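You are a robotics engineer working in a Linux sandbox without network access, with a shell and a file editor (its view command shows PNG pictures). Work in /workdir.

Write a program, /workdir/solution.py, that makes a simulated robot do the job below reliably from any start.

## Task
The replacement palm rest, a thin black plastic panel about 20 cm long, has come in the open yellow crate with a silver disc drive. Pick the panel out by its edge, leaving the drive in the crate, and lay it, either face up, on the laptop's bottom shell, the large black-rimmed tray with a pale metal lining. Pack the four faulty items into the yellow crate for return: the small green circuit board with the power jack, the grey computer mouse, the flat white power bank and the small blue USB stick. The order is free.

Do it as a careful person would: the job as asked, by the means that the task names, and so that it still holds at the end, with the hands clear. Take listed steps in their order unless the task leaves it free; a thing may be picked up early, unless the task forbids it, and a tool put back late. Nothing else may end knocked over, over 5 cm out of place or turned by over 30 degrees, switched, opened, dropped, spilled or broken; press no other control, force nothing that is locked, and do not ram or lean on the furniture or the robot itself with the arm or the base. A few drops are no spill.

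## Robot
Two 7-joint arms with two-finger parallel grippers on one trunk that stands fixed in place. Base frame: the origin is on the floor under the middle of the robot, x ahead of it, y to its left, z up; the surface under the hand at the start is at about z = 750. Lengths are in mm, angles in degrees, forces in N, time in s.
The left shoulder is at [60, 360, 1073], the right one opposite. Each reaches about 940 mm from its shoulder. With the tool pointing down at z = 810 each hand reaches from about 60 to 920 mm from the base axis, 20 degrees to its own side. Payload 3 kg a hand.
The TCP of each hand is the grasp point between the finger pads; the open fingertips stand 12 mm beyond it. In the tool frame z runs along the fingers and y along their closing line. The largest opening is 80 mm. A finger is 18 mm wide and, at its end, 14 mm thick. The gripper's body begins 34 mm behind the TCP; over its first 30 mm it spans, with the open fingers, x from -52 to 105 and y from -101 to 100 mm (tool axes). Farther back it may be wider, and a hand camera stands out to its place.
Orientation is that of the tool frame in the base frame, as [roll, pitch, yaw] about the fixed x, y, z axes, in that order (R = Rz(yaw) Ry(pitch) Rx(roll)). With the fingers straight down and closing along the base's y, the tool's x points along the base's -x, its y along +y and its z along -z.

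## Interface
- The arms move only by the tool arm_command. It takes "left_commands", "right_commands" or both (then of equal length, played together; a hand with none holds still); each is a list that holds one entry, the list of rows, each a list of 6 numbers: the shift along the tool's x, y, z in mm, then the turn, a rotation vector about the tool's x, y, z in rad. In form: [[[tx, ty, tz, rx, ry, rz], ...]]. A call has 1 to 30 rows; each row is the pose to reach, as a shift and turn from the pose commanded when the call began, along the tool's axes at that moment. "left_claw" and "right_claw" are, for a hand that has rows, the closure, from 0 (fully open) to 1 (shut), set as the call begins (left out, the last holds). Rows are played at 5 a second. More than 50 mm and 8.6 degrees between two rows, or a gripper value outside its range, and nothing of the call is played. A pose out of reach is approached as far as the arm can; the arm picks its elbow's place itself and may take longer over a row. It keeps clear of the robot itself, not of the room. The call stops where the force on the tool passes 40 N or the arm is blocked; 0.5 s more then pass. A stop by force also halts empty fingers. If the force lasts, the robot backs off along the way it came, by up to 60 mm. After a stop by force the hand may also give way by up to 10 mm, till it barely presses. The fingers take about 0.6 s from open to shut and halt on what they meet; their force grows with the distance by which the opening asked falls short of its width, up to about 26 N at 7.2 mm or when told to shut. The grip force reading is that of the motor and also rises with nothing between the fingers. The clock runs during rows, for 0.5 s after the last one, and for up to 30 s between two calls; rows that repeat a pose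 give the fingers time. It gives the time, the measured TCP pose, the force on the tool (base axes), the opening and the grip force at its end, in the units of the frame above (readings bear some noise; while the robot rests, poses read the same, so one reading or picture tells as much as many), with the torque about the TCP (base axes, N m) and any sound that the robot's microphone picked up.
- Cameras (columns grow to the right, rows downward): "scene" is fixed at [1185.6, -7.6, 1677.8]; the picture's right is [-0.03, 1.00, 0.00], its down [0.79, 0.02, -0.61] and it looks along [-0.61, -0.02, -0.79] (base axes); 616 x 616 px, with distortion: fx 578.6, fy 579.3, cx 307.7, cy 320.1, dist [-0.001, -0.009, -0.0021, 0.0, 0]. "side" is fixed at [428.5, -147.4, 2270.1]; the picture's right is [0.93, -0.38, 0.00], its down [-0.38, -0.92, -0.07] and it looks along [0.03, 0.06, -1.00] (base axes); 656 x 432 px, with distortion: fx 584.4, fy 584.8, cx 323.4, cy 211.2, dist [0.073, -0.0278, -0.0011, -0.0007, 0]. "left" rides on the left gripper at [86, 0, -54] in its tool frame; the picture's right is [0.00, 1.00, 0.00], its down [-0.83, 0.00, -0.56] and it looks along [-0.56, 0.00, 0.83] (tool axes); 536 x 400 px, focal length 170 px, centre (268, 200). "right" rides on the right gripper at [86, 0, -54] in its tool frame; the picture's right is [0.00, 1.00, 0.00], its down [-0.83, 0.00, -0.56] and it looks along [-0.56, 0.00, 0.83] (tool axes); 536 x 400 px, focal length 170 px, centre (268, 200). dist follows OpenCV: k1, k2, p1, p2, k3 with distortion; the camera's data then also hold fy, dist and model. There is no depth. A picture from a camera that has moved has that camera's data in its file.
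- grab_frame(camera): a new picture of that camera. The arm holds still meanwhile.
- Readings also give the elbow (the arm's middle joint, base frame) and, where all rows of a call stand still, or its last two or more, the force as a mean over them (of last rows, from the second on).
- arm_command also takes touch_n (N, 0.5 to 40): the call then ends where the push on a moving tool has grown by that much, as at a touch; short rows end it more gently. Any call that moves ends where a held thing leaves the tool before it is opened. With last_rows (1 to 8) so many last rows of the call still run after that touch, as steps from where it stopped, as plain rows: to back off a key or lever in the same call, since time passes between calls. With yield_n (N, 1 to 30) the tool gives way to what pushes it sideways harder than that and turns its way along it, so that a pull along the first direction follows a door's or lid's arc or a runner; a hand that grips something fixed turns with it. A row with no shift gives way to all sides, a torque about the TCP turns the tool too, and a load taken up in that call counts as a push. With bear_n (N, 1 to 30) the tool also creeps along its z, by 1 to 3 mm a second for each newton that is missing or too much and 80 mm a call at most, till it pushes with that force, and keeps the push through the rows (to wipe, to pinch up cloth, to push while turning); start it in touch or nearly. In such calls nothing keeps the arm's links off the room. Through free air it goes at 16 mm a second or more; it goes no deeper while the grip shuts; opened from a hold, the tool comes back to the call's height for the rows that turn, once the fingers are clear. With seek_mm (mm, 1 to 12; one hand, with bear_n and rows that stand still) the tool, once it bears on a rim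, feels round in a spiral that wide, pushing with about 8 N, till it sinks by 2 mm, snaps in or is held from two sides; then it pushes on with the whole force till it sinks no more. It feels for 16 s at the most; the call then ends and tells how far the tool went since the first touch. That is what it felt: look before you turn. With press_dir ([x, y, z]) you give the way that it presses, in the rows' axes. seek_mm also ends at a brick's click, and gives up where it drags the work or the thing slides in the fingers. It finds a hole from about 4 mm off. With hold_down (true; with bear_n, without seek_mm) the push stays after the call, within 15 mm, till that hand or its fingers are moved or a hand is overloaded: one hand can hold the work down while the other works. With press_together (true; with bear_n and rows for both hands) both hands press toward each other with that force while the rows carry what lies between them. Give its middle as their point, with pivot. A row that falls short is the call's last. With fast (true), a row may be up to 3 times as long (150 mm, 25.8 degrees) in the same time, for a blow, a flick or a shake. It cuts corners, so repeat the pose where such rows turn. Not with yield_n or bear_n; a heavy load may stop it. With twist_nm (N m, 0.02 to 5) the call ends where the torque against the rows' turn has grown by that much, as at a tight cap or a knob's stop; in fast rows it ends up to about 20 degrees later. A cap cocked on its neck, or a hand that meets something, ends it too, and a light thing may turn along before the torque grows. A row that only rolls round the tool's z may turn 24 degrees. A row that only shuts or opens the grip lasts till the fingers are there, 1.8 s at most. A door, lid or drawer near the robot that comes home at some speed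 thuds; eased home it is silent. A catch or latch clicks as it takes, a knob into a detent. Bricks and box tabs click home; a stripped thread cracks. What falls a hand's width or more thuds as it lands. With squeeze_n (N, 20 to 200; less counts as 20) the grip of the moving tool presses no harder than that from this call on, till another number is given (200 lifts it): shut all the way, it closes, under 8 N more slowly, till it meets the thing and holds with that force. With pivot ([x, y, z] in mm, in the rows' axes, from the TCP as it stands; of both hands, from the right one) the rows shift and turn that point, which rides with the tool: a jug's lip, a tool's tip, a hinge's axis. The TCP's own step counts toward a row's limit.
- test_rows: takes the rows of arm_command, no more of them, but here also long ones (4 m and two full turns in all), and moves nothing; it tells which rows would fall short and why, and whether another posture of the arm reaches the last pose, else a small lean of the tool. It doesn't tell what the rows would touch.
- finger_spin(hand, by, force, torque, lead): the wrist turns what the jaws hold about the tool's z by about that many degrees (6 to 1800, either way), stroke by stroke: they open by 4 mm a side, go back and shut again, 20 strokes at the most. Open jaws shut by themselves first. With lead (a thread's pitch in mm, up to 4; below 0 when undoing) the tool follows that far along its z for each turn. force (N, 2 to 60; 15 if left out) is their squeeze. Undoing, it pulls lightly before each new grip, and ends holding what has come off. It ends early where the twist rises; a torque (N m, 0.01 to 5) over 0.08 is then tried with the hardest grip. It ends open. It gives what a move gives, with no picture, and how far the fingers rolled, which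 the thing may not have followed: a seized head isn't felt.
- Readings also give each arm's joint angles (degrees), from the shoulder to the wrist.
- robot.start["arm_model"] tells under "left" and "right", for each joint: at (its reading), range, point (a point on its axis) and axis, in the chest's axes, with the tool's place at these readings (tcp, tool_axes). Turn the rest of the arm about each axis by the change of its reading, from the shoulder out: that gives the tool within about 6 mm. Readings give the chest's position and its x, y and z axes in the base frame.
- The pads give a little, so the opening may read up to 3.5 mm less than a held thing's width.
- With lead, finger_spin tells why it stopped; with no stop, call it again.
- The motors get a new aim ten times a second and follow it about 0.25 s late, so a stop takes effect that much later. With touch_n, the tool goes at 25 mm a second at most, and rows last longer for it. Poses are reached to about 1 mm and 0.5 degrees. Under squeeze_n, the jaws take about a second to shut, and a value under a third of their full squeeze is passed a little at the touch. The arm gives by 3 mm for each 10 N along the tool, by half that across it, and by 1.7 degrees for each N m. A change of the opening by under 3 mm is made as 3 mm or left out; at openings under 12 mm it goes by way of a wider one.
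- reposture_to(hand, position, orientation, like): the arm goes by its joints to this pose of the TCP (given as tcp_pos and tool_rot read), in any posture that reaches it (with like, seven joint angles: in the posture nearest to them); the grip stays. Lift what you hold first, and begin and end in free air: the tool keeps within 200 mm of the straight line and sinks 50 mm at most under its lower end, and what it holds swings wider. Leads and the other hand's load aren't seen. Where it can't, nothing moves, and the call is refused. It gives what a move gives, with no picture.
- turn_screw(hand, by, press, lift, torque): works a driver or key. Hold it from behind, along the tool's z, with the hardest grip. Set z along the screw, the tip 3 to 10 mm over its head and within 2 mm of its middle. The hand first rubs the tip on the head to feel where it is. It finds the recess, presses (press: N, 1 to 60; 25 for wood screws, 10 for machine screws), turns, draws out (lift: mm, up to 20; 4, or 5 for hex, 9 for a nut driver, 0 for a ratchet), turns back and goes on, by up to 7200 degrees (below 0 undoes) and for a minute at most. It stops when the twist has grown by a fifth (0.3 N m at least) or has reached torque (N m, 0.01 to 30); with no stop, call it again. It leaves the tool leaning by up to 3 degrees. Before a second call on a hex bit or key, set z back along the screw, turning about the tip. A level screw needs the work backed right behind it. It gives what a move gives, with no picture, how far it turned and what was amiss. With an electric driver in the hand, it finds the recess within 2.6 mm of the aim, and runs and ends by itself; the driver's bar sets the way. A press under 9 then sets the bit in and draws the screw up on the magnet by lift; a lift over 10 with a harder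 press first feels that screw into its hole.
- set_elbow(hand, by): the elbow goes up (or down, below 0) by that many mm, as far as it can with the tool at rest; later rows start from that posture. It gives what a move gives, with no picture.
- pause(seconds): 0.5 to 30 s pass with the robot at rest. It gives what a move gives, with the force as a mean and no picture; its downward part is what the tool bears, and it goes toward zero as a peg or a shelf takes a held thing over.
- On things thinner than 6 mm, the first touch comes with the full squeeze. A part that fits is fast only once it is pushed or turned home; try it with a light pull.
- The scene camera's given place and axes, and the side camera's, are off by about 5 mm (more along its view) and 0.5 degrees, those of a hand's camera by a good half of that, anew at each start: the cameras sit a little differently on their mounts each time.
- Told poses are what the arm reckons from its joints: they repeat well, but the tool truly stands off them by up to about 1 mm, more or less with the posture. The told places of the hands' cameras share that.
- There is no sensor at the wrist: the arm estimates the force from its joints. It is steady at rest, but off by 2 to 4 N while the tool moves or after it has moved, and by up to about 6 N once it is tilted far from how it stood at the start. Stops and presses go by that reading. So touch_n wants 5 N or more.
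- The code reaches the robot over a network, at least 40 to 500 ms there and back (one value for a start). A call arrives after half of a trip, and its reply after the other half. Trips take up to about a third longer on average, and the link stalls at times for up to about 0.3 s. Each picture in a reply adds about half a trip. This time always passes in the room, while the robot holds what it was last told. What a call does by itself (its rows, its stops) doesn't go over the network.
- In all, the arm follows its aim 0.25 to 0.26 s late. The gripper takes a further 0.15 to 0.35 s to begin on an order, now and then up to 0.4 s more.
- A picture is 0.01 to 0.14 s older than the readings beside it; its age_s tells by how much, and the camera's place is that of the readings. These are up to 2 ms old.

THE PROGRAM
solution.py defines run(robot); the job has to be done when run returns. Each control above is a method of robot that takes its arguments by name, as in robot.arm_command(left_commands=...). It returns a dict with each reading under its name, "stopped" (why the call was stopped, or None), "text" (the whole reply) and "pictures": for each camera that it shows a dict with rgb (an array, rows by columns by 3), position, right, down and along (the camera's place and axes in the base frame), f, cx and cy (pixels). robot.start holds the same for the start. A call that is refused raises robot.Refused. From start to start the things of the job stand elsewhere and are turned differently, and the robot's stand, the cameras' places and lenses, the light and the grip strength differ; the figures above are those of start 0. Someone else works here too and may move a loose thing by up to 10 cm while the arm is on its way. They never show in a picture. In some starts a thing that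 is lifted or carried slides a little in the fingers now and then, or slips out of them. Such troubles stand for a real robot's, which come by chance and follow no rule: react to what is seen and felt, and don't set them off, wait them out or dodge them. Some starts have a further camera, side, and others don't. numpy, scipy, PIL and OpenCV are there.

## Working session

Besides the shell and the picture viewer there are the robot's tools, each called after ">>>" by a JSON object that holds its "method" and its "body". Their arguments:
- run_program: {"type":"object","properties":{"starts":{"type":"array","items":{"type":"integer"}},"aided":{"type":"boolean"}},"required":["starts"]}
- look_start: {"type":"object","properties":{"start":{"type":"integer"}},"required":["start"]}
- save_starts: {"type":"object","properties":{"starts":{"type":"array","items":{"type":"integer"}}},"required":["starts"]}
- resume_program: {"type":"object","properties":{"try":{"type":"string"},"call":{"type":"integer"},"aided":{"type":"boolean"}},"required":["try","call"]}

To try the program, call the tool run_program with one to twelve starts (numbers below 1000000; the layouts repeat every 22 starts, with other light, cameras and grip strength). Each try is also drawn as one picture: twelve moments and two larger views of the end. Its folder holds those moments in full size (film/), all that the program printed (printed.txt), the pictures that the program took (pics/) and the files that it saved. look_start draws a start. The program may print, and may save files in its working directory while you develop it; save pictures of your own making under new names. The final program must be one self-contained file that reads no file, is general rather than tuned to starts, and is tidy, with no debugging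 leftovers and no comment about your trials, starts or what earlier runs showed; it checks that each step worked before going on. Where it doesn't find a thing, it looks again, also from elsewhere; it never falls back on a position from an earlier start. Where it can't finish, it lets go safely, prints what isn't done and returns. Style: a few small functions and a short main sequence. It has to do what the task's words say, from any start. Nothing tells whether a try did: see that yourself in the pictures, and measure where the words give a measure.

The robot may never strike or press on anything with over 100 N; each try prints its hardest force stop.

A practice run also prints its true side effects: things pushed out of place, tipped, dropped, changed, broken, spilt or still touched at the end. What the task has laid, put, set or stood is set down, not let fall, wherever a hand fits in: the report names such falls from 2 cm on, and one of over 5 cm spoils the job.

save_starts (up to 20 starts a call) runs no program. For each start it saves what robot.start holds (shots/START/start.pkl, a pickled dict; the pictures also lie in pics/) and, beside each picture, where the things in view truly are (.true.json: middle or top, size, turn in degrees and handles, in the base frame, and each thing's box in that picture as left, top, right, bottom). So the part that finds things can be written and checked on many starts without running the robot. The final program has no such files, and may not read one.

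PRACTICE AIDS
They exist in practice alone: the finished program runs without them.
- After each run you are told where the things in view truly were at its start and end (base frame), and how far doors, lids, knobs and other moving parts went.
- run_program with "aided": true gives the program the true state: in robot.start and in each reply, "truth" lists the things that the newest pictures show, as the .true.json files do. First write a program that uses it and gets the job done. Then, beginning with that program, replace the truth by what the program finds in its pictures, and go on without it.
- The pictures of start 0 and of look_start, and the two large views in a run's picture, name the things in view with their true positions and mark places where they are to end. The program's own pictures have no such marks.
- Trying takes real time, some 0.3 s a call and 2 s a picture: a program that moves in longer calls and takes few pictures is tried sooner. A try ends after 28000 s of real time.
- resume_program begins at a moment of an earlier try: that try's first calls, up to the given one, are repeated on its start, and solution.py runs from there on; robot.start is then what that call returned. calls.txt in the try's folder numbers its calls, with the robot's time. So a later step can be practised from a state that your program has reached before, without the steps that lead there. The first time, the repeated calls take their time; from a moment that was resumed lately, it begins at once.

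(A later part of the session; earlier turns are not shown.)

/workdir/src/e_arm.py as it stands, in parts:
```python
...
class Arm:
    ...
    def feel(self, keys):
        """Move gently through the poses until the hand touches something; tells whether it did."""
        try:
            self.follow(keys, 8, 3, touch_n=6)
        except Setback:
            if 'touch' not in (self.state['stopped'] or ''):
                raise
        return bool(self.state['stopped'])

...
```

```bash
cd /workdir && cat src/f_panel.py src/g_pack.py src/h_main.py
```

```text
# ---------------------------------------------------------------- what is known of the bench

CRATE_INSIDE = 70.5
CRATE_WALLS = [([CRATE_INSIDE, -CRATE_Y, 0], [CRATE_X, CRATE_Y, CRATE_RIM]), ([-CRATE_INSIDE, -CRATE_Y, 0], [-CRATE_X, CRATE_Y, CRATE_RIM]),
               ([-CRATE_X, 109, 0], [CRATE_X, CRATE_Y, CRATE_RIM]), ([-CRATE_X, -CRATE_Y, 0], [CRATE_X, -113, CRATE_FRONT + 8])]
PANEL = [block([-PANEL_X, -PANEL_Y, 0], [PANEL_X, 70, PANEL_THICK]), block([-46, 70, 0], [PANEL_X, PANEL_Y, PANEL_THICK]),
         block([-67, 70, 0], [-46, 86, PANEL_THICK])]


@dataclass
class Scene:
    """Where things were last seen: flat things by their shape, and the packed ones as solids in the crate's frame."""
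    crate: np.ndarray = None
    panel: np.ndarray = None
    places: dict = field(default_factory=dict)
    packed: dict = field(default_factory=dict)

    def walls(self):
        return [block(low, high, self.crate) for low, high in CRATE_WALLS]

    def solids(self, but=None):
        return [BENCH, *self.walls(), *(shape.solid(T) for shape, T in self.places.items() if shape is not but)]


# ---------------------------------------------------------------- the panel

# A frame on each edge of the panel, x pointing out and z out of the lipped face; then the same from the plain face.
EDGES = spin(Z, 90.0 * np.arange(4)) @ shift([PANEL_X, PANEL_Y] * 2)
EDGES = np.concatenate([EDGES, EDGES @ shift(z=PANEL_THICK) @ spin(X, 180)])
# Across the crate, height and tilt of the panel's lower edge, as the drive is eased down the far wall to the floor.
RAMP = np.array([(59, 150, 0), (59, 120, 8), (59, 100, 14), (58, 86, 20), (54, 60, 33), (49, 35, 46), (42, 10, 56), (0, 7, 70), (-40, 7, 80), (-40, 150, 80)])
PANEL_OPENING, SHELL_FLOOR, CARRY = 32, 22, 1170


def ramp(crate, edge, wall, keys=RAMP):
    return crate @ spin(Z, wall) @ shift(keys[:, 0], 0, keys[:, 1]) @ spin(Y, keys[:, 2]) @ inv(EDGES[edge])


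def panel_routes(crate, panel):
    """Ways to take the panel away and leave the drive: each as the panel's key poses and a cost."""
    edges = inv(crate) @ panel @ EDGES
    upward = np.nonzero(edges[:, 2, 2] > 0)[0]
    if abs(panel[2, 2]) > 0.9:
        routes = []
        for edge, wall, lift in itertools.product([e for e in upward if e not in (1, 2)], (0, 180), (22, 70, 120)):
            keys, lifted = ramp(crate, edge, wall), shift(z=lift) @ panel
            swing = norm(offset(panel, keys[0])[3:])
            routes.append(([panel, lifted, raised(keys[0], lifted[2, 3]), *keys], 0.08 * lift + 0.03 * swing + 3 * (edge % 2 == 0)))
        return routes
    edge = upward[edges[upward, 2, 3].argmin()]
    foot, wall = edges[edge, :3, 3], 180 * (edges[edge, 0, 0] < 0)
    if abs(foot[0]) < CRATE_X and abs(foot[1]) < CRATE_Y:
        behind = RAMP[RAMP[:, 0] < max(foot[0] * np.cos(np.radians(wall)) - 15, -30)][-3:]
        return [([panel, shift(z=3) @ panel, *ramp(crate, edge, wall, behind)], 0)]
    slope = -(crate @ edges[edge])[:3, 0]
    return [([panel, pose(10 * unit(slope + Z)) @ panel, pose(160 / slope[2] * slope) @ panel], 0)]


def panel_grips():
    """Pinches all round the panel's edge, as tool poses in its frame, and their costs."""
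    edge, along, angle, depth, roll = combinations(range(4), np.arange(-90, 91, 15), np.arange(-60, 61, 10), [11, 20], [-90, 90])
    grips = EDGES[edge.astype(int)] @ shift(-depth, along, PANEL_THICK / 2) @ spin(Z, angle) @ spin(Y, -90) @ spin(Z, roll)
    pads = np.float32(apply(grips, [[-8, 0, -2], [8, 0, -2], [0, 0, 10]])[..., :2])
    inside = np.array([[cv2.pointPolygonTest(np.float32(PANEL_OUTLINE), point, True) for point in pad] for pad in pads]).min(1)
    good = (inside > 3) & (clearance(grips, hand(PANEL_OPENING), PANEL) > 5)
    return grips[good], (0.06 * abs(along) + 0.08 * abs(angle) + 0.5 * (12 - inside).clip(0))[good]


def panel_paths(scene):
    """Tool paths that come down beside the panel, pinch it and take it away, with their costs, grips and routes."""
    grips, grip_costs = panel_grips()
    near = scene.panel @ grips @ shift(z=-40)
    inward = np.concatenate([raised(near, HIGH)[:, None], blend(raised(near, HIGH), near, 8), blend(near, scene.panel @ grips, 3)], 1)
    way_in = clearance(inward, hand(PANEL_OPENING - 4), scene.solids()).min(1)
    paths, costs, plans = [], [], []
    for keys, cost in panel_routes(scene.crate, scene.panel):
        outward, room = path_through(keys, 25, 8)[None] @ grips[:, None], way_in.copy()
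        for poses in outward.swapaxes(0, 1)[::-1]:
            free = room > 2
            room[free] = np.minimum(room[free], clearance(poses[free], hand(PANEL_THICK), scene.solids(but=DRIVE)))
        for n in np.nonzero(room > 2)[0]:
            paths.append(np.concatenate([inward[n], outward[n]]))
            costs.append(cost + grip_costs[n] + 1.5 * (10 - min(room[n], 10)))
            plans.append((grips[n], keys, room[n]))
    return paths, costs, plans


def lay_paths(scene, grip):
    """Tool paths that stand the panel's far edge on the shell, then lower its near edge on the open lower finger."""
    far = (EDGES[:4, :3, 0] @ grip[:3, 2]).argmax()
    depth, paths, costs = 2 * (PANEL_X, PANEL_Y)[far % 2], [], []
    for edge, yaw, aside, tilt in itertools.product((far, far + 4), (0, 90, 180, 270), (0, -40, 40), (30, 40)):
        foot, held = scene.places[SHELL] @ shift(aside, 0, SHELL_FLOOR) @ spin(Z, yaw) @ shift(depth / 2), inv(EDGES[edge]) @ grip
        standing, down = foot @ spin(Y, tilt) @ held, -np.sign(held[2, 1])
        tip = shift(0, 40 * down, 12)
        low = foot @ shift(18 - depth, np.clip(held[1, 3], -50, 50), 25) @ spin(Y, 55 + 90) @ spin(Z, -90 * down)
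        release = path_through([standing @ tip, low, foot @ shift(-36) @ inv(foot) @ low], 20, 8) @ inv(tip)
        way_down = blend(raised(standing, CARRY), standing, 10)
        path = np.concatenate([raised(standing, CARRY)[None], way_down, release, blend(release[-1], raised(release[-1], 1000), 5)])
        room = min(clearance(way_down, hand(PANEL_THICK), scene.solids()).min(), clearance(path[11:], hand(80), scene.solids(but=SHELL)).min())
        paths.append(path)
        costs.append(0.06 * abs(aside) + 0.3 * (tilt - 30) + 2 * (yaw % 180 > 0) + (15 - min(room, 15)) if room > 3 else np.inf)
    return paths, costs


def take_panel(arms, scene):
    """Pinch the panel's edge and take it away from the crate and the drive; gives the arm and its grip."""
    paths, costs, plans = panel_paths(scene)
    arm, n = approach(arms, paths, costs, scene.solids())
    path, (grip, keys, _) = paths[n], plans[n]
    arm.grip(PANEL_OPENING)
    arm.follow([path[7]])
    if arm.feel(path[8:12:3]):
        raise Setback('something is in the way to the panel')
    if not 5 < arm.grip(0) < 16:
        raise Setback('the fingers missed the panel')
    arm.follow(path[12:], 13, 3)
    return arm, grip


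def lay_panel(arm, scene, grip):
    paths, costs = lay_paths(scene, grip)
    path = paths[approach([arm], paths, costs, scene.solids())[1]]
    arm.follow([shift(z=35) @ path[10]])
    if not arm.feel([shift(z=-12) @ path[10]]):
        raise Setback('the panel met nothing where the shell should be')
    arm.grip(80)
    arm.follow(path[12:-5], 8, 3)
    arm.follow(path[-1:])

# ---------------------------------------------------------------- the faulty items

HOVER = 1020


def level_under(points, solids):
    """The height in the crate of whatever lies under each point."""
    level = np.full(points.shape[:-1], CRATE_FLOOR)
    for T, half in solids:
        over = np.all(abs(apply(inv(T), points))[..., :2] < half[:2], -1)
        level = np.where(over, np.maximum(level, T[2, 3] + half[2]), level)
    return level


def deepest_poses(opening):
    """Tool poses in the crate's frame with the gripper along it and the camera astride a side wall, each as deep as it goes."""
    wall, across, along, pitch = combinations([0, 180], np.arange(8, 45, 4), np.arange(-66, 7, 8), [0, 8, 16, 24])
    tools, heights = shift(y=along) @ spin(Z, wall) @ shift(-across) @ DOWN @ spin(Y, pitch), np.arange(18, 70, 2)[:, None]
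    walls = [(T, half + [3, 2, 0]) for T, half in (block(low, high) for low, high in CRATE_WALLS)]
    floor = ((clearance(shift(z=heights) @ tools, hand(opening), walls) < 0.5) * heights).max(0) + 2
    return (shift(z=floor.clip(18)) @ tools)[floor < 68]


def stow_paths(scene, shape, grips, opening):
    """For each grip, some tool paths from above the crate to where the thing is let go, and their costs."""
    _, half = shape.solid(np.eye(4))
    points = grid([-1, -0.5, 0, 0.5, 1], [-1, 0, 1], [0, 2]).reshape(-1, 3) * half
    tools = deepest_poses(opening)
    places = tools @ inv(grips)[:, None]
    corners, middles = apply(places, points), (places @ pose(half * Z))[..., :3, 3]
    under, rest = level_under(corners, scene.packed.values()), level_under(middles, scene.packed.values())
    early = (under - corners[..., 2]).max(-1).clip(0)
    fall, room = middles[..., 2] + early - half[2] - rest, CRATE_INSIDE - abs(corners[..., 0]).max(-1)
    tight = half[0] > CRATE_INSIDE - 5
    slopes = np.degrees(np.arcsin(places[..., 2, 0]))
    cost = 0.2 * fall + (fall - 17).clip(0) + 0.1 * abs(slopes) + 0.25 * under.max(-1) + (0.08 if half[0] < 40 else -0.08) * middles[..., 1]
    cost += 0.5 * abs(middles[..., 0]) if tight else (12 - room).clip(0)
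    cost[room < (-1.5 if tight else 5)] = np.inf
    best = np.concatenate([np.argsort(np.where(side * tools[:, 0, 0] > 0, cost, np.inf))[:, :10] for side in (-1, 1)], 1)
    pick = np.arange(len(grips))[:, None], best
    slope = slopes[pick]
    steeper = tight * (np.copysign(np.maximum(abs(slope), 34), slope) - slope)
    entries = places[pick] @ pose(half * Z) @ spin(Y, -steeper) @ pose(-half * Z) @ grips[:, None]
    entries = scene.crate @ shift(z=early[pick] + 6 + 1.2 * abs(steeper)) @ entries
    tops = raised(entries, HOVER)
    paths = np.concatenate([tops[:, :, None], blend(tops, entries, 6), blend(entries, scene.crate @ tools[best], 3)], 2)
    way_in = clearance(paths[:, :, 3:9], hand(opening), scene.walls()).min(-1)
    return paths, np.where(way_in > 2, cost[pick] + (5 - way_in).clip(0), np.inf)


def pick_paths(scene, shape):
    """Tool paths that come down round the thing, with their costs, and for each the grip and the thing's width in it."""
    paths, costs, plans = [], [], []
    place, (_, half) = scene.places[shape], shape.solid(np.eye(4))
    for quarter, width, length in ((0, shape.width, shape.length), (90, 2 * half[0], shape.width)):
        if width > 70:
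            continue
        reach = min(length / 2 - 9, 30)
        yaw, along, pitch = combinations([quarter, quarter + 180], np.linspace(-reach, reach, 1 + 2 * int(reach / 7)), [-12, 0, 15, 30, 45])
        tips = spin(Z, yaw) @ shift(along, 0, 2.5 + 9 * abs(np.sin(np.radians(pitch))))
        aims = DOWN @ spin(Y, pitch) @ shift(z=-12)
        stowing = stow_paths(scene, shape, tips @ aims, min(width + 12, 80))[1].min(1)
        for skew in (0, -15, 15, -30, 30) if width < 45 else (0,):
            tools = place @ tips @ spin(Z, skew) @ aims
            ways = np.concatenate([raised(tools, HOVER)[:, None], blend(raised(tools, HOVER), tools, 8)], 1)
            parts = hand(min(width + 30, 80))
            room = np.minimum(clearance(ways, parts, scene.solids(but=shape)[1:]).min(1), 3 * clearance(tools, parts, [shape.solid(place)]))
            cost = stowing + 0.12 * abs(pitch) + 0.1 * abs(along) + 0.3 * abs(skew) + 0.08 * quarter + (15 - room).clip(0)
            paths += list(ways)
            costs += list(np.where((room > 3) & (clearance(tools, parts, [BENCH]) > 2), cost, np.inf))
            plans += [(grip, width) for grip in tips @ aims]
    return paths, costs, plans


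def pick(arms, scene, shape):
    """Grip a thing on the bench and lift it; gives the arm, the tool's pose at the grip, the grip and the width held."""
    paths, costs, plans = pick_paths(scene, shape)
    arm, n = approach(arms, paths, costs, scene.solids())
    grip, width = plans[n]
    arm.follow([shift(z=80) @ paths[n][-1]])
    place, score = find_shape([arm.view()], shape, scene.places[shape], (6, 6), angles=(-5, 0, 5))
    if score < 0.6 * shape.sure or np.any(abs(offset(place, scene.places[shape])) > 7):
        raise Setback(f'the {shape.name} has moved')
    tool = place @ inv(scene.places[shape]) @ paths[n][-1]
    arm.follow([shift(z=shape.height + 15) @ tool], claw=min(width + 30, 80))
    if arm.feel([tool]) and arm.pose[2, 3] > tool[2, 3] + 3:
        raise Setback(f'the fingers came down on something beside the {shape.name}')
    held = arm.grip(0)
    if not width - 16 < held < width + 6 or held < 5:
        raise Setback(f'the fingers missed the {shape.name}')
    arm.follow([shift(z=30) @ tool, raised(tool, HOVER)], 25)
    return arm, tool, grip, held


def stow(arm, scene, shape, grip, held):
    """Lower the held thing into the crate until it rests or the hand goes no deeper, and let it go."""
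    opening = min(held + 12, 80)
    for _ in range(3):
        paths, costs = stow_paths(scene, shape, grip[None], opening)
        path = paths[0, approach([arm], paths[0], costs[0], [BENCH, *scene.walls()])[1]]
        if not crate_has_moved(arm, scene):
            break
    else:
        raise Setback('the crate does not stay in place')
    arm.follow([raised(path[6], TABLE + CRATE_RIM + 75)], 25)
    arm.feel(path[6::3])
    if arm.pose[2, 3] > path[6][2, 3] + 15:
        raise Setback(f'the {shape.name} caught on the way into the crate')
    if arm.reading('gripper_width') < held - 6:
        raise Setback(f'the {shape.name} slipped out')
    place = inv(scene.crate) @ arm.pose @ inv(grip)
    scene.packed[shape] = shape.solid(shift(*place[:2, 3], level_under(place[:3, 3], scene.packed.values())))
    del scene.places[shape]
    arm.grip(opening)
    arm.follow([shift(z=10) @ arm.pose, shift(z=10) @ path[6], path[0]], 20, 5)
    arm.grip(80)

# ---------------------------------------------------------------- looking for things

def off_crate(scene):
    return lambda points: np.any(abs(apply(inv(scene.crate), points))[..., :2] > [CRATE_X, CRATE_Y], -1)


def survey(arms, scene):
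    """Look the bench over, calibrating the hand cameras on the way, and note where things seem to be."""
    views = []
    for arm in arms:
        pictures = [arm.robot.start['pictures'][arm.name]]
        for x, y, distance, elevation, azimuth in ((450, 330, 450, 84, 0), (720, 120, 400, 62, -15), (450, 40, 420, 76, -30)):
            aim(arm, [x, arm.side * y, TABLE], distance, elevation, arm.side * azimuth)
            pictures.append(arm.picture())
        arm.mount = camera_mount(pictures)
        views += [View(picture, arm.mount) for picture in pictures[1:]]
    scene.crate = find_crate(views)[0]
    for shape in (SHELL, *ITEMS):
        plane, span = (shift(780, 0, TABLE), (220, 250)) if shape is SHELL else (shift(480, 0, TABLE), (300, 680))
        place, score = find_shape(views, shape, plane, span, off_crate(scene))
        if score > 0.8 * shape.sure:
            scene.places[shape] = place


def views_round(arms, target, aside=0):
    views = []
    for arm in arms:
        for distance, elevation, azimuth in ((320, 66, 10), (320, 80, -50), (340, 56, -95)):
            aim(arm, target, distance, elevation, arm.side * azimuth + aside)
            views.append(arm.view())
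    return views


def locate_panel(arms, scene):
    """Find the crate, the panel and the drive on it from all round, and again from other sides if need be."""
    for aside in (0, 25, -25):
        views = views_round(arms[::-1], apply(scene.crate, 100 * Z), aside)
        crate, support = find_crate(views)
        if support > 8:
            scene.crate = crate
            scene.panel, support = find_panel(views, crate)
            if support > 15:
                break
    else:
        raise Setback('the panel is not to be seen')
    scene.places.pop(DRIVE, None)
    if scene.panel[2, 2] > 0.99:
        place, score = find_shape(views, DRIVE, scene.panel @ shift(z=PANEL_THICK), (50, 50), angles=range(0, 90, 3))
        if score > DRIVE.sure:
            scene.places[DRIVE] = place


def locate_crate(arm, scene):
    """Find the crate from several sides; gives the views."""
    for aside in (0, 30):
        views = views_round([arm], apply(scene.crate, 100 * Z), aside)
        crate, support = find_crate(views)
        if support > 12:
            scene.crate = crate
            return views
    raise Setback('the crate is not to be seen')


def crate_has_moved(arm, scene):
    crate, support = fit_crate([arm.view()], scene.crate)
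    moved = support < 8 or np.any(abs(offset(crate, scene.crate)) > [4, 6, 1, 1, 1, 2.5])
    if moved:
        locate_crate(arm, scene)
    return moved


def locate(arms, scene, shape):
    """Look closely where a thing was last seen, and then from ever farther places, until it is found."""
    spots = grid([420, 680], [-450, -150, 150, 450], [TABLE]).reshape(-1, 3)
    last = scene.places[shape][:3, 3] if shape in scene.places else apply(scene.crate, [0, 0, 0])
    for spot in [last, *spots[np.argsort(norm(spots - last, axis=1))]]:
        arm = arms[int(spot[1] < scene.crate[1, 3])]
        aim(arm, spot, 300, 76, 0)
        place, score = find_shape([arm.view()], shape, pose(spot), (200, 200), off_crate(scene))
        if score > shape.sure:
            scene.places[shape] = place
            return
    raise Setback(f'the {shape.name} is not to be seen')


# ---------------------------------------------------------------- the job

def move_panel(arms, scene):
    locate_panel(arms, scene)
    arm, grip = take_panel(arms, scene)
    scene.places.pop(DRIVE, None)
    lay_panel(arm, scene, grip)
    views = locate_crate(arm, scene)
    place, score = find_shape([view for view in views], DRIVE, scene.crate @ shift(z=CRATE_FLOOR), (8, 50), angles=(-4, 0, 4))
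    if score > DRIVE.sure:
        scene.packed[DRIVE] = DRIVE.solid(inv(scene.crate) @ place)


def pack(arms, scene, shape):
    locate(arms, scene, shape)
    arm, tool, grip, held = pick(arms, scene, shape)
    stow(arm, scene, shape, grip, held)


def attempt(job, arms, *details):
    for _ in range(2):
        try:
            job(arms, *details)
            return True
        except Setback as setback:
            print(f'Setback: {setback}')
            for arm in arms:
                if arm.reading('gripper_width') < 78:
                    arm.grip(80)
                arm.rise(HOVER)
    return False


def run(robot):
    arms, scene = [Arm(robot, 'left'), Arm(robot, 'right')], Scene()
    arms[0].other, arms[1].other = arms[::-1]
    survey(arms, scene)
    attempt(move_panel, arms, scene)
    for shape in ITEMS:
        attempt(pack, arms, scene, shape)
    for arm in arms:
        arm.park()
```

```bash
cd /workdir && cat dev/hook.py dev/lg dev/env.py dev/off.py dev/t12.py dev/t14.py dev/mont.py dev/ds.py
```

```text
# ======== development hook
import time as _time, pickle as _pickle, traceback as _tb
np.set_printoptions(precision=1, suppress=True, linewidth=200)
_L = open('log.txt', 'w'); _T0 = _time.time(); _S = {'truth': {}, 'n': 0, 'time': 0, 'pic': 0}
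def log(*a): print('%6.1f %4.0f #%d' % (_S['time'], _time.time() - _T0, _S['n']), *a, file=_L, flush=True)
def _p(T): return np.r_[T[:3, 3], Rotation.from_matrix(T[:3, :3]).as_euler('xyz', degrees=True)]
_N = {'USB stick': 'usb stick', 'circuit board': 'power jack board', 'power bank': 'power bank', 'mouse': 'computer mouse', 'shell': 'laptop bottom shell', 'drive': 'disc drive'}
def _tr(n):
    t = _S['truth'].get(n); return t and (t['centre'], t.get('yaw'), t.get('tilt'))
class _Rob:
    def __init__(s, r): s.r = r; s.start = r.start; s.Refused = r.Refused; s.see(r.start)
    def see(s, o):
        for t in o.get('truth', []) or []:
            old = _S['truth'].get(t['name'])
            if old and 'centre' in t and norm(np.subtract(old['centre'], t['centre'])) > 2.5: log('      truth moved', t['name'], old['centre'], '->', t['centre'], t.get('yaw'), t.get('tilt'))
            _S['truth'][t['name']] = t
    def __getattr__(s, name):
        def f(**k):
            try: o = getattr(s.r, name)(**k)
            except s.r.Refused as e: log('    REFUSED', name, str(e)[:200]); raise
            _S['n'] += 1; _S['time'] = o.get('time', _S['time']); s.see(o)
            h = k.get('hand') or ('left' if 'left_commands' in k else 'right')
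            if name in ('arm_command', 'reposture_to'):
                log('     ', name[:3], h[0], len(k.get(h + '_commands', [[]])[0]), np.array(o[h + '_tcp_pos']), np.array(o[h + '_tool_rot']).round(), 'w', o[h + '_gripper_width'], 'F', o[h + '_contact_force'], 'q', np.array(o[h + '_joint angles']).round().astype(int), 'like %s' % np.round(k['like']) if 'like' in k else '', o['stopped'] or '')
            else: log('     ', name, k)
            return o
        return f
def _wrap(name, show):
    g = globals(); f = g[name]
    def w(*a, **k):
        r = f(*a, **k); log(name, show(a, r)); return r
    g[name] = w
_wrap('find_crate', lambda a, r: (_p(r[0]), round(r[1], 1), _tr('parts bin')))
_wrap('find_panel', lambda a, r: (_p(r[0] @ shift(z=6.5)), round(r[1], 1), _tr('palm rest')))
_wrap('find_shape', lambda a, r: (a[1].name, _p(r[0])[[0, 1, 5]], round(float(r[1]), 2), _tr(_N.get(a[1].name, 'palm rest'))))
_wrap('camera_mount', lambda a, r: r)
_wrap('best_ways', lambda a, r: (len(a[1]), len(r), r and (round(r[0][0], 1), round(float(a[2][r[0][1]]), 1), r[0][2].name, r[0][3] is not None)))
_fc = fit_crate
def fit_crate(v, g):
    r = _fc(v, g)
    if len(v) == 1: log('fit_crate', offset(g, r[0]), round(r[1], 1), _p(r[0])[[0, 1, 5]], _tr('parts bin'))
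    return r
_print = print
def print(*a, **k):
    if 'file' not in k: log('PRINT', *a)
    _print(*a, **k)
_run = run
def run(robot):
    try: _run(_Rob(robot))
    except Exception: log(_tb.format_exc()); _print(_tb.format_exc()[-600:])
    _print('sim %.0f s, real %.0f s' % (_S['time'], _time.time() - _T0))
#!/bin/bash
# lg RUN [grep -v pattern]
sed 's/stopped in row/row/; s/: the force on the tool changed.*/ TOUCH/; s/np.float64//g; s/array//g; s/\.0\([],]\)/\1/g; s/  */ /g' /workdir/runs/$1*/log.txt | grep -v -e 'best_ways (15' -e 'best_ways (1,' -e grab_frame -e 'drive tray' | cut -c1-190
import sys,time,pickle,glob
from ds import data,T,sheet,boxsegs
import os
for f in sorted(glob.glob('/workdir/src/*.py')): exec(compile(open(f).read(),f,'exec'))
np.set_printoptions(precision=2,suppress=True,linewidth=200)
HANDS=("left","right"); inverse=inv
def views(D):
    m={h:camera_mount([v for v in D['views'] if v['hand']==h][:4]) for h in HANDS}
    V=[]
    for v in D['views']:
        w=View(v,m[v['hand']]); w.tag=v['tag']; w.hand=v['hand']; w.raw=v['rgb']; V.append(w)
    return V
def draw(v,items,c,r=100,s=3):
    u=v.project(np.asarray(c,float)).round(); M=np.array([[s,0,-(u[0]-r)*s],[0,s,-(u[1]-r)*s]],float)
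    im=cv2.warpAffine(np.clip(v.rgb*210,0,255).astype(np.uint8),M,(2*r*s,2*r*s),flags=cv2.INTER_CUBIC)
    for pts,col in items:
        p=(v.project(pts)-u+r)*s; h=cv2.convexHull(p.astype(np.float32))
        cv2.polylines(im,[(h*16).astype(np.int32)],True,col,1,cv2.LINE_AA,4)
    return im
def shellT(t): return pose([*t['laptop bottom shell']['centre'][:2],785],turn(Z,90))
from env import *
F=pickle.load(open('/workdir/dev/fits.pkl','rb'))
NAMES={STICK:'usb stick',BOARD:'power jack board',BANK:'power bank',MOUSE:'computer mouse',SHELL:'laptop bottom shell'}
def tpose(sh,o): return shift(*o['centre'][:2],o['foot_top_z'][0] if sh is not SHELL else 750)@spin(Z,o['yaw']+(90. if sh in(BANK,MOUSE) else 0.))
class Fake:
    def __init__(s,start): s.start=start
def setup(s):
    D=data(s); t=T(D); sc=Scene(*F[s])
    for sh,n in NAMES.items(): sc.places[sh]=tpose(sh,t[n])
    if t['disc drive']['tilt']<5: sc.places[DRIVE]=tpose(DRIVE,t['disc drive'])
    r=Fake(D['start']); return t,sc,[Arm(r,h) for h in HANDS]
from off import *
for s in (map(int,sys.argv[1:]) if sys.argv[1:] else range(44,66)):
    t,sc,arms=setup(s); t0=time.time(); paths,costs,plans=panel_paths(sc); t1=time.time()
    W=best_ways(arms,paths,costs,sc.solids())
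    o='%2d n%3d best %.1f ways %3d t %.1f %.1f'%(s%22,len(paths),min(costs,default=-1),len(W),t1-t0,time.time()-t1)
    if W:
        c,n,arm,q=W[0]; g,keys,room=plans[n]; e=(keys[-1]@EDGES[:4])[:,2,3].argmin()
        plug=np.array(t['soldering iron plug']['centre']); pl=[block(plug-[30,30,60],plug+[30,30,65])]
        o+=' | %.1f/%.1f %s edge %d lift %d room %.0f grip %s %s cam %d plug %.0f q %s'%(c,costs[n],arm.name,e,keys[1][2,3]-keys[0][2,3],room,g[:2,3].round(),g[:2,2].round(1),np.sign(g[2,1]),clearance(paths[n],hand(32),pl).min(),None if q is None else q.round())
    print(o,flush=True)
from off import *
for s in (map(int,sys.argv[1:]) if sys.argv[1:] else range(44,66)):
    t,sc,arms=setup(s)
    if s%22 not in (1,10,15,16,19): sc.places.pop(DRIVE,None); sc.packed[DRIVE]=DRIVE.solid(shift(z=4))
    print('layout',s%22)
    for sh in ITEMS:
        t0=time.time(); paths,costs,plans=pick_paths(sc,sh); t1=time.time()
        arm=arms[0] if sc.places[sh][1,3]>sc.crate[1,3] else arms[1]
        W=best_ways([arm],paths,costs,sc.solids())
        if not W: print('  ',sh.name,'NONE',min(costs)); continue
        c,n,_,q=W[0]; g,w=plans[n]
        P,K=stow_paths(sc,sh,g[None],min(w+12,80)); W2=best_ways([arm],list(P[0]),K[0],sc.solids())
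        o='   %-14s %.1f/%.1f w%d grip x %3.0f pitch %3.0f %s t %.1f %.1f'%(sh.name,c,costs[n],w,(inv(g)[0,3]),np.degrees(np.arcsin(g[2,0])),'R' if q is not None else '',t1-t0,time.time()-t1)
        if W2:
            c2,m,_,q2=W2[0]; L=inv(sc.crate)@P[0,m,-1]; I=L@inv(g)
            o+=' | %.1f/%.1f tool %s pitch %.0f item %s tilt %.0f %s'%(c2,K[0,m],L[:3,3].round(),np.degrees(np.arcsin(L[2,0])),I[:3,3].round(),np.degrees(np.arccos(min(1,I[2,2]))),'R' if q2 is not None else '')
            lv=level_under(apply(I,grid([-1,0,1],[-1,0,1],[0]).reshape(-1,3)*sh.solid(I)[1]),sc.packed.values()).max()
            sc.packed[sh]=sh.solid(shift(*I[:2,3],lv)@spin(Z,np.degrees(np.arctan2(I[1,0],I[0,0]))))
        print(o,flush=True); del sc.places[sh]
import sys,cv2,numpy as np,glob
# usage: mont.py out cols scale files...
out,cols,sc=sys.argv[1],int(sys.argv[2]),float(sys.argv[3])
ims=[]
for f in sys.argv[4:]:
    im=cv2.imread(f); im=cv2.resize(im,None,fx=sc,fy=sc,interpolation=cv2.INTER_CUBIC if sc>1 else cv2.INTER_AREA)
    cv2.putText(im,f.split('/')[-1][:-4],(4,14),0,0.5,(0,0,255),1); ims.append(im)
H=max(i.shape[0] for i in ims);W=max(i.shape[1] for i in ims)
ims=[cv2.copyMakeBorder(i,0,H-i.shape[0],0,W-i.shape[1],0) for i in ims]
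while len(ims)%cols: ims.append(ims[0]*0)
cv2.imwrite('/workdir/v/'+out+'.png',np.vstack([np.hstack(ims[i:i+cols]) for i in range(0,len(ims),cols)]))
import pickle,glob,numpy as np,cv2
def data(s):
    f=glob.glob(f'/workdir/runs/01[56]_start{s}/data.pkl')[0]
    return pickle.load(open(f,'rb'))
def sheet(ims,out,cols,sc=1,labels=None):
    o=[]
    for i,im in enumerate(ims):
        im=np.ascontiguousarray(im)
        if im.ndim==2: im=cv2.cvtColor(np.clip(im,0,255).astype(np.uint8),cv2.COLOR_GRAY2RGB)
        im=np.clip(im,0,255).astype(np.uint8)
        if sc!=1: im=cv2.resize(im,None,fx=sc,fy=sc,interpolation=cv2.INTER_CUBIC if sc>1 else cv2.INTER_AREA)
        im=im.copy()
        if labels: cv2.putText(im,str(labels[i]),(4,14),0,0.5,(255,0,0),1)
        o.append(im)
    H=max(i.shape[0] for i in o);W=max(i.shape[1] for i in o)
    o=[cv2.copyMakeBorder(i,0,H-i.shape[0],0,W-i.shape[1],0) for i in o]
    while len(o)%cols: o.append(o[0]*0)
    cv2.imwrite('/workdir/v/'+out+'.png',np.vstack([np.hstack(o[i:i+cols]) for i in range(0,len(o),cols)])[:,:,::-1])
from vis import proj
from lib0 import *
def T(D): 
    t={x['name']:x for x in D['start']['truth']}
    for v in D['views']:
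        for k,x in v['truth'].items(): t.setdefault(k,x)
    return t
def crop(v,c,r=90,s=4):
    u=proj(v,c).round().astype(int); M=np.array([[s,0,-(u[0]-r)*s+(s-1)/2],[0,s,-(u[1]-r)*s+(s-1)/2]],float)
    im=cv2.warpAffine(v['rgb'],M,(2*r*s,2*r*s),flags=cv2.INTER_CUBIC)
    w=dict(v); w.update(f=v['f']*s,cx=(v['cx']-u[0]+r)*s,cy=(v['cy']-u[1]+r)*s,rgb=im); return w
def wire(w,segs,col=(0,255,255)):
    for a,b in segs:
        p=proj(w,np.array([a,b]))-0.5
        if np.isfinite(p).all(): cv2.line(w['rgb'],tuple((p[0]*16).astype(int).tolist()),tuple((p[1]*16).astype(int).tolist()),col,1,cv2.LINE_AA,4)
def boxsegs(lo,hi):
    import itertools
    P=list(itertools.product(*zip(lo,hi))); return np.array([(a,b) for a in P for b in P if a<b and sum(x!=y for x,y in zip(a,b))==1],float)
```

```bash
cd /workdir; ls runs; ls runs/017_start2 runs/017_start2/film; cat shots/0/pics/*scene*.true.json | head -c 4000
```

```text
003_start15
004_start1
005_start3
006_start1
007_start3
008_start10
008_start15
009_start1
009_start3
010_start3
011_start3
012_start10
012_start21
013_start21
014_start12
014_start16
015_start44
015_start45
015_start46
015_start47
015_start48
015_start49
015_start50
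015_start51
015_start52
015_start53
015_start54
016_start55
016_start56
016_start57
016_start58
016_start59
016_start60
016_start61
016_start62
016_start63
016_start64
016_start65
017_start2
runs/017_start2:
calls.txt
film
film.png
log.txt
pics
printed.txt
solution.py

runs/017_start2/film:
00_0s.png
01_27s.png
02_54s.png
03_83s.png
04_113s.png
05_145s.png
06_185s.png
07_234s.png
08_295s.png
09_371s.png
10_459s.png
11_556s.png
{"time_s": 0.0, "things": [{"name": "palm rest", "centre": [460.0, -50.0, 881.0], "size": [178.0, 204.0, 13.0], "yaw": 180.0, "tilt": 0, "foot_top_z": [875.0, 888.0], "box": [239, 237, 355, 315]}, {"name": "laptop bottom shell", "centre": [831.0, -17.0, 775.0], "size": [337.0, 237.0, 19.0], "yaw": 90.0, "tilt": 0, "foot_top_z": [766.0, 785.0], "box": [196, 419, 424, 572]}, {"name": "power bank", "centre": [554.0, 332.0, 758.0], "size": [68.0, 140.0, 16.0], "yaw": -73.0, "tilt": 0, "foot_top_z": [750.0, 766.0], "box": [467, 325, 531, 393]}, {"name": "parts bin", "centre": [524.0, -16.0, 812.0], "size": [150.0, 235.0, 125.0], "yaw": -130.0, "tilt": 0, "foot_top_z": [750.0, 875.0], "handles": [[437.0, 58.0, 815.0]], "box": [242, 284, 389, 400]}, {"name": "power jack board", "centre": [392.0, 188.0, 757.0], "size": [60.0, 40.0, 15.0], "yaw": 86.0, "tilt": 0, "foot_top_z": [750.0, 765.0], "box": [401, 282, 431, 301]}, {"name": "computer mouse", "centre": [456.0, -447.0, 769.0], "size": [63.0, 112.0, 38.0], "yaw": -24.0, "tilt": 0, "foot_top_z": [750.0, 788.0], "box": [80, 289, 131, 324]}, {"name": "usb stick", "centre": [561.0, 195.0, 754.0], "size": [58.0, 18.0, 9.0], "yaw": 17.0, "tilt": 0, "foot_top_z": [750.0, 759.0], "box": [416, 347, 435, 374]}, {"name": "disc drive eject button", "centre": [477.0, -123.0, 890.0], "moves": "slides", "axis": [-0.12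, 0.99, 0.0], "now": -0.0, "shut_open": [0.0, 2.0]}, {"name": "tweezers leg", "centre": [652.0, 253.0, 754.0], "moves": "turns", "axis": [0.0, 0.0, -1.0], "pivot": [655.0, 200.0, 754.0], "now": -0.0, "shut_open": [0.0, 6.0], "box": [434, 401, 500, 404]}, {"name": "tweezers", "centre": [658.0, 256.0, 754.0], "size": [128.0, 8.0, 8.0], "yaw": 90.0, "tilt": 0, "foot_top_z": [750.0, 758.0], "box": [429, 402, 501, 409]}, {"name": "disc drive tray", "centre": [452.0, -69.0, 889.0], "handles": [[464.0, -123.0, 892.0]], "moves": "slides", "axis": [0.12, -0.99, 0.0], "now": 0.0, "shut_open": [0.0, 95.0], "box": [258, 244, 263, 300]}, {"name": "steel parts dish", "centre": [730.0, 300.0, 759.0], "size": [110.0, 75.0, 18.0], "yaw": 86.0, "tilt": 0, "foot_top_z": [750.0, 768.0], "box": [463, 418, 532, 465]}, {"name": "disc drive", "centre": [456.0, -58.0, 890.0], "size": [128.0, 126.0, 13.0], "yaw": -173.0, "tilt": 0, "foot_top_z": [884.0, 897.0], "box": [259, 240, 333, 300]}, {"name": "soldering iron plug", "centre": [715.0, -470.0, 807.0], "size": [34.0, 22.0, 62.0], "yaw": 90.0, "tilt": 0, "foot_top_z": [776.0, 838.0], "box": [35, 398, 61, 418]}, {"name": "small plastic cup", "centre": [700.0, 480.0, 772.0], "size": [52.0, 51.0, 45.0], "yaw": 90.0, "tilt": 0, "foot_top_z": [749.0, 795.0], "box": [582, 406, 621, 442]}]}
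```

View /workdir/start0/pics/000_scene.png

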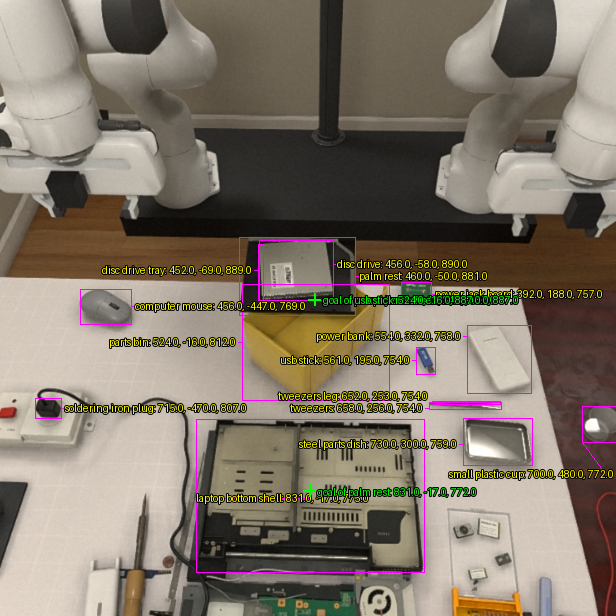

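```bash
cd /workdir && sed -i "s/if 'touch' not in (self.state\['stopped'\] or '')/if 'as was asked' not in (self.state['stopped'] or '')/" src/e_arm.py && grep -n "as was asked" src/e_arm.py && ./mk src/*.py dev/hook.py
```

```text
117:            if 'as was asked' not in (self.state['stopped'] or ''):
```

>>> {"method": "run_program", "body": {"starts": [8,11,1], "aided": true}}

```text
start 8: the program ran to its end; ended at 304 s after 125 calls; force stops 0; side effects: power jack board was let fall 3 cm into its place; picture: runs/018_start8/film.png
truly, at the start (base frame, mm): palm rest middle [360.0, -50.0, 881.0], turned -180.0 degrees; laptop bottom shell middle [731.0, -17.0, 775.0], turned 90.0 degrees; power bank middle [468.0, 434.0, 758.0], turned -91.0 degrees; parts bin middle [400.0, -120.0, 812.0], turned 43.0 degrees; power jack board middle [387.0, 208.0, 757.0], turned 31.0 degrees; computer mouse middle [457.0, -330.0, 769.0], turned -86.0 degrees; usb stick middle [320.0, 95.0, 754.0], turned -139.0 degrees; disc drive middle [356.0, -58.0, 890.0], turned -173.0 degrees; disc drive tray middle [352.0, -69.0, 889.0], slid to 0.0 (shut 0.0, open 95.0); soldering iron cord middle [732.0, -277.0, 777.0]; soldering iron plug middle [615.0, -470.0, 807.0], turned 90.0 degrees; tweezers leg middle [552.0, 253.0, 754.0], turned to -0.0 degrees (shut 0.0, open 6.0); laptop display middle [746.0, -31.0, 758.0], turned 90.0 degrees; tweezers middle [558.0, 256.0, 754.0], turned 90.0 degrees; display hinge rail middle [791.0, -215.0, 754.0], turned 177.0 degrees; steel parts dish middle [630.0, 300.0, 759.0], turned 86.0 degrees
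truly, at the end (base frame, mm): palm rest middle [733.0, -33.0, 786.0], turned 179.0 degrees; laptop bottom shell middle [731.0, -17.0, 775.0], turned 90.0 degrees; power bank middle [397.0, -126.0, 782.0], turned 133.0 degrees; parts bin middle [395.0, -124.0, 812.0], turned 43.0 degrees; power jack board middle [414.0, -186.0, 774.0], turned 45.0 degrees; computer mouse middle [457.0, -330.0, 769.0], turned -86.0 degrees; usb stick middle [406.0, 125.0, 754.0], turned -140.0 degrees; lid middle [600.0, 770.0, 873.0], turned 90.0 degrees
truly, parts that move: disc drive tray slides from 0 (shut) to 95 (open) mm: 0 at the start, 0 to 0 on the way, 0 at the end; tweezers leg turns from 0 (shut) to 6 (open) degrees: -0 at the start, -0 to -0 on the way, -0 at the end; bit case lid turns from 0 (shut) to 180 (open) degrees: 180 at the start, 180 to 180 on the way, 180 at the end; bench socket switch turns from -14 (shut) to 14 (open) degrees: -14 at the start, -14 to -14 on the way, -14 at the end; fan rotor turns from 0 (shut) to 360 (open) degrees: 0 at the start, 0 to 0 on the way, 0 at the end; multimeter dial turns from 0 (shut) to 120 (open) degrees: 0 at the start, 0 to 0 on the way, 0 at the end
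Setback: the fingers missed the USB stick
Setback: the fingers came down on something beside the USB stick
Setback: no arm can get there
Setback: no arm can get there
sim 304 s, real 373 s

start 11: the program ran to its end; ended at 313 s after 134 calls; force stops 0; side effects: none; picture: runs/018_start11/film.png
truly, at the start (base frame, mm): palm rest middle [311.0, -37.0, 841.0], turned -179.0 degrees; laptop bottom shell middle [681.0, 33.0, 775.0], turned 90.0 degrees; power bank middle [395.0, 302.0, 758.0], turned -87.0 degrees; parts bin middle [326.0, -76.0, 812.0], turned -89.0 degrees; power jack board middle [256.0, 160.0, 757.0], turned 19.0 degrees; computer mouse middle [285.0, -367.0, 769.0], turned -69.0 degrees; usb stick middle [340.0, 164.0, 754.0], turned -71.0 degrees; disc drive middle [317.0, -80.0, 808.0], turned -179.0 degrees; soldering iron plug middle [565.0, -420.0, 807.0], turned 90.0 degrees; disc drive tray middle [312.0, -86.0, 799.0], slid to 0.0 (shut 0.0, open 95.0); soldering iron cord middle [682.0, -227.0, 777.0]; tweezers middle [508.0, 306.0, 754.0], turned 90.0 degrees; tweezers leg middle [502.0, 303.0, 754.0], turned to -0.0 degrees (shut 0.0, open 6.0)
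truly, at the end (base frame, mm): palm rest middle [646.0, 83.0, 789.0], turned -85.0 degrees; laptop bottom shell middle [681.0, 33.0, 775.0], turned 90.0 degrees; power bank middle [324.0, -74.0, 783.0], turned -180.0 degrees; parts bin middle [326.0, -74.0, 812.0], turned -90.0 degrees; power jack board middle [269.0, -43.0, 774.0], turned -91.0 degrees; computer mouse middle [285.0, -367.0, 769.0], turned -69.0 degrees; usb stick middle [229.0, -55.0, 758.0], turned -92.0 degrees; bench socket switch middle [565.0, -499.0, 789.0], turned to -14.0 degrees (shut -14.0, open 14.0); soldering iron plug middle [565.0, -420.0, 807.0], turned 90.0 degrees; small plastic cup middle [550.0, 530.0, 772.0], turned 90.0 degrees
truly, parts that move: disc drive tray slides from 0 (shut) to 95 (open) mm: 0 at the start, 0 to 0 on the way, 0 at the end; tweezers leg turns from 0 (shut) to 6 (open) degrees: -0 at the start, -0 to -0 on the way, -0 at the end; bench socket switch turns from -14 (shut) to 14 (open) degrees: -14 at the start, -14 to -14 on the way, -14 at the end; bit case lid turns from 0 (shut) to 180 (open) degrees: 180 at the start, 180 to 180 on the way, 180 at the end; fan rotor turns from 0 (shut) to 360 (open) degrees: 0 at the start, 0 to 0 on the way, 0 at the end; multimeter dial turns from 0 (shut) to 120 (open) degrees: 0 at the start, 0 to 0 on the way, 0 at the end
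Setback: the fingers came down on something beside the power bank
Setback: no arm can get there
Setback: no arm can get there
sim 313 s, real 386 s

start 1: the program ran to its end; ended at 447 s after 172 calls; force stops 0; side effects: none; picture: runs/018_start1/film.png
truly, at the start (base frame, mm): palm rest middle [361.0, 10.0, 836.0], turned -170.0 degrees; laptop bottom shell middle [731.0, 33.0, 775.0], turned 90.0 degrees; power bank middle [332.0, 395.0, 758.0], turned 157.0 degrees; parts bin middle [400.0, -101.0, 812.0], turned -71.0 degrees; power jack board middle [350.0, 308.0, 757.0], turned 49.0 degrees; computer mouse middle [328.0, -458.0, 769.0], turned -91.0 degrees; usb stick middle [434.0, 271.0, 754.0], turned -21.0 degrees; tweezers middle [558.0, 306.0, 754.0], turned 90.0 degrees; tweezers leg middle [552.0, 303.0, 754.0], turned to -0.0 degrees (shut 0.0, open 6.0); steel parts dish middle [630.0, 350.0, 759.0], turned 86.0 degrees; soldering iron cord middle [732.0, -227.0, 777.0]; disc drive middle [328.0, 157.0, 756.0], turned -162.0 degrees; disc drive tray middle [326.0, 146.0, 755.0], slid to 0.0 (shut 0.0, open 95.0)
truly, at the end (base frame, mm): palm rest middle [757.0, 24.0, 782.0], turned -83.0 degrees; laptop bottom shell middle [731.0, 33.0, 775.0], turned 90.0 degrees; power bank middle [398.0, -101.0, 772.0], turned -161.0 degrees; parts bin middle [400.0, -100.0, 812.0], turned -71.0 degrees; power jack board middle [383.0, -126.0, 785.0], turned 112.0 degrees; computer mouse middle [394.0, -109.0, 811.0], turned -155.0 degrees; usb stick middle [337.0, -147.0, 758.0], turned -55.0 degrees
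truly, parts that move: tweezers leg turns from 0 (shut) to 6 (open) degrees: -0 at the start, -0 to -0 on the way, -0 at the end; disc drive tray slides from 0 (shut) to 95 (open) mm: 0 at the start, 0 to 0 on the way, 0 at the end; bit case lid turns from 0 (shut) to 180 (open) degrees: 180 at the start, 180 to 180 on the way, 180 at the end; fan rotor turns from 0 (shut) to 360 (open) degrees: 0 at the start, 0 to 0 on the way, 0 at the end; bench socket switch turns from -14 (shut) to 14 (open) degrees: -14 at the start, -14 to -14 on the way, -14 at the end; disc drive eject button slides from 0 (shut) to 2 (open) mm: -0 at the start, -0 to -0 on the way, -0 at the end; multimeter dial turns from 0 (shut) to 120 (open) degrees: 0 at the start, 0 to 0 on the way, 0 at the end
Setback: the panel met nothing where the shell should be
Setback: the fingers missed the panel
sim 447 s, real 530 s
```

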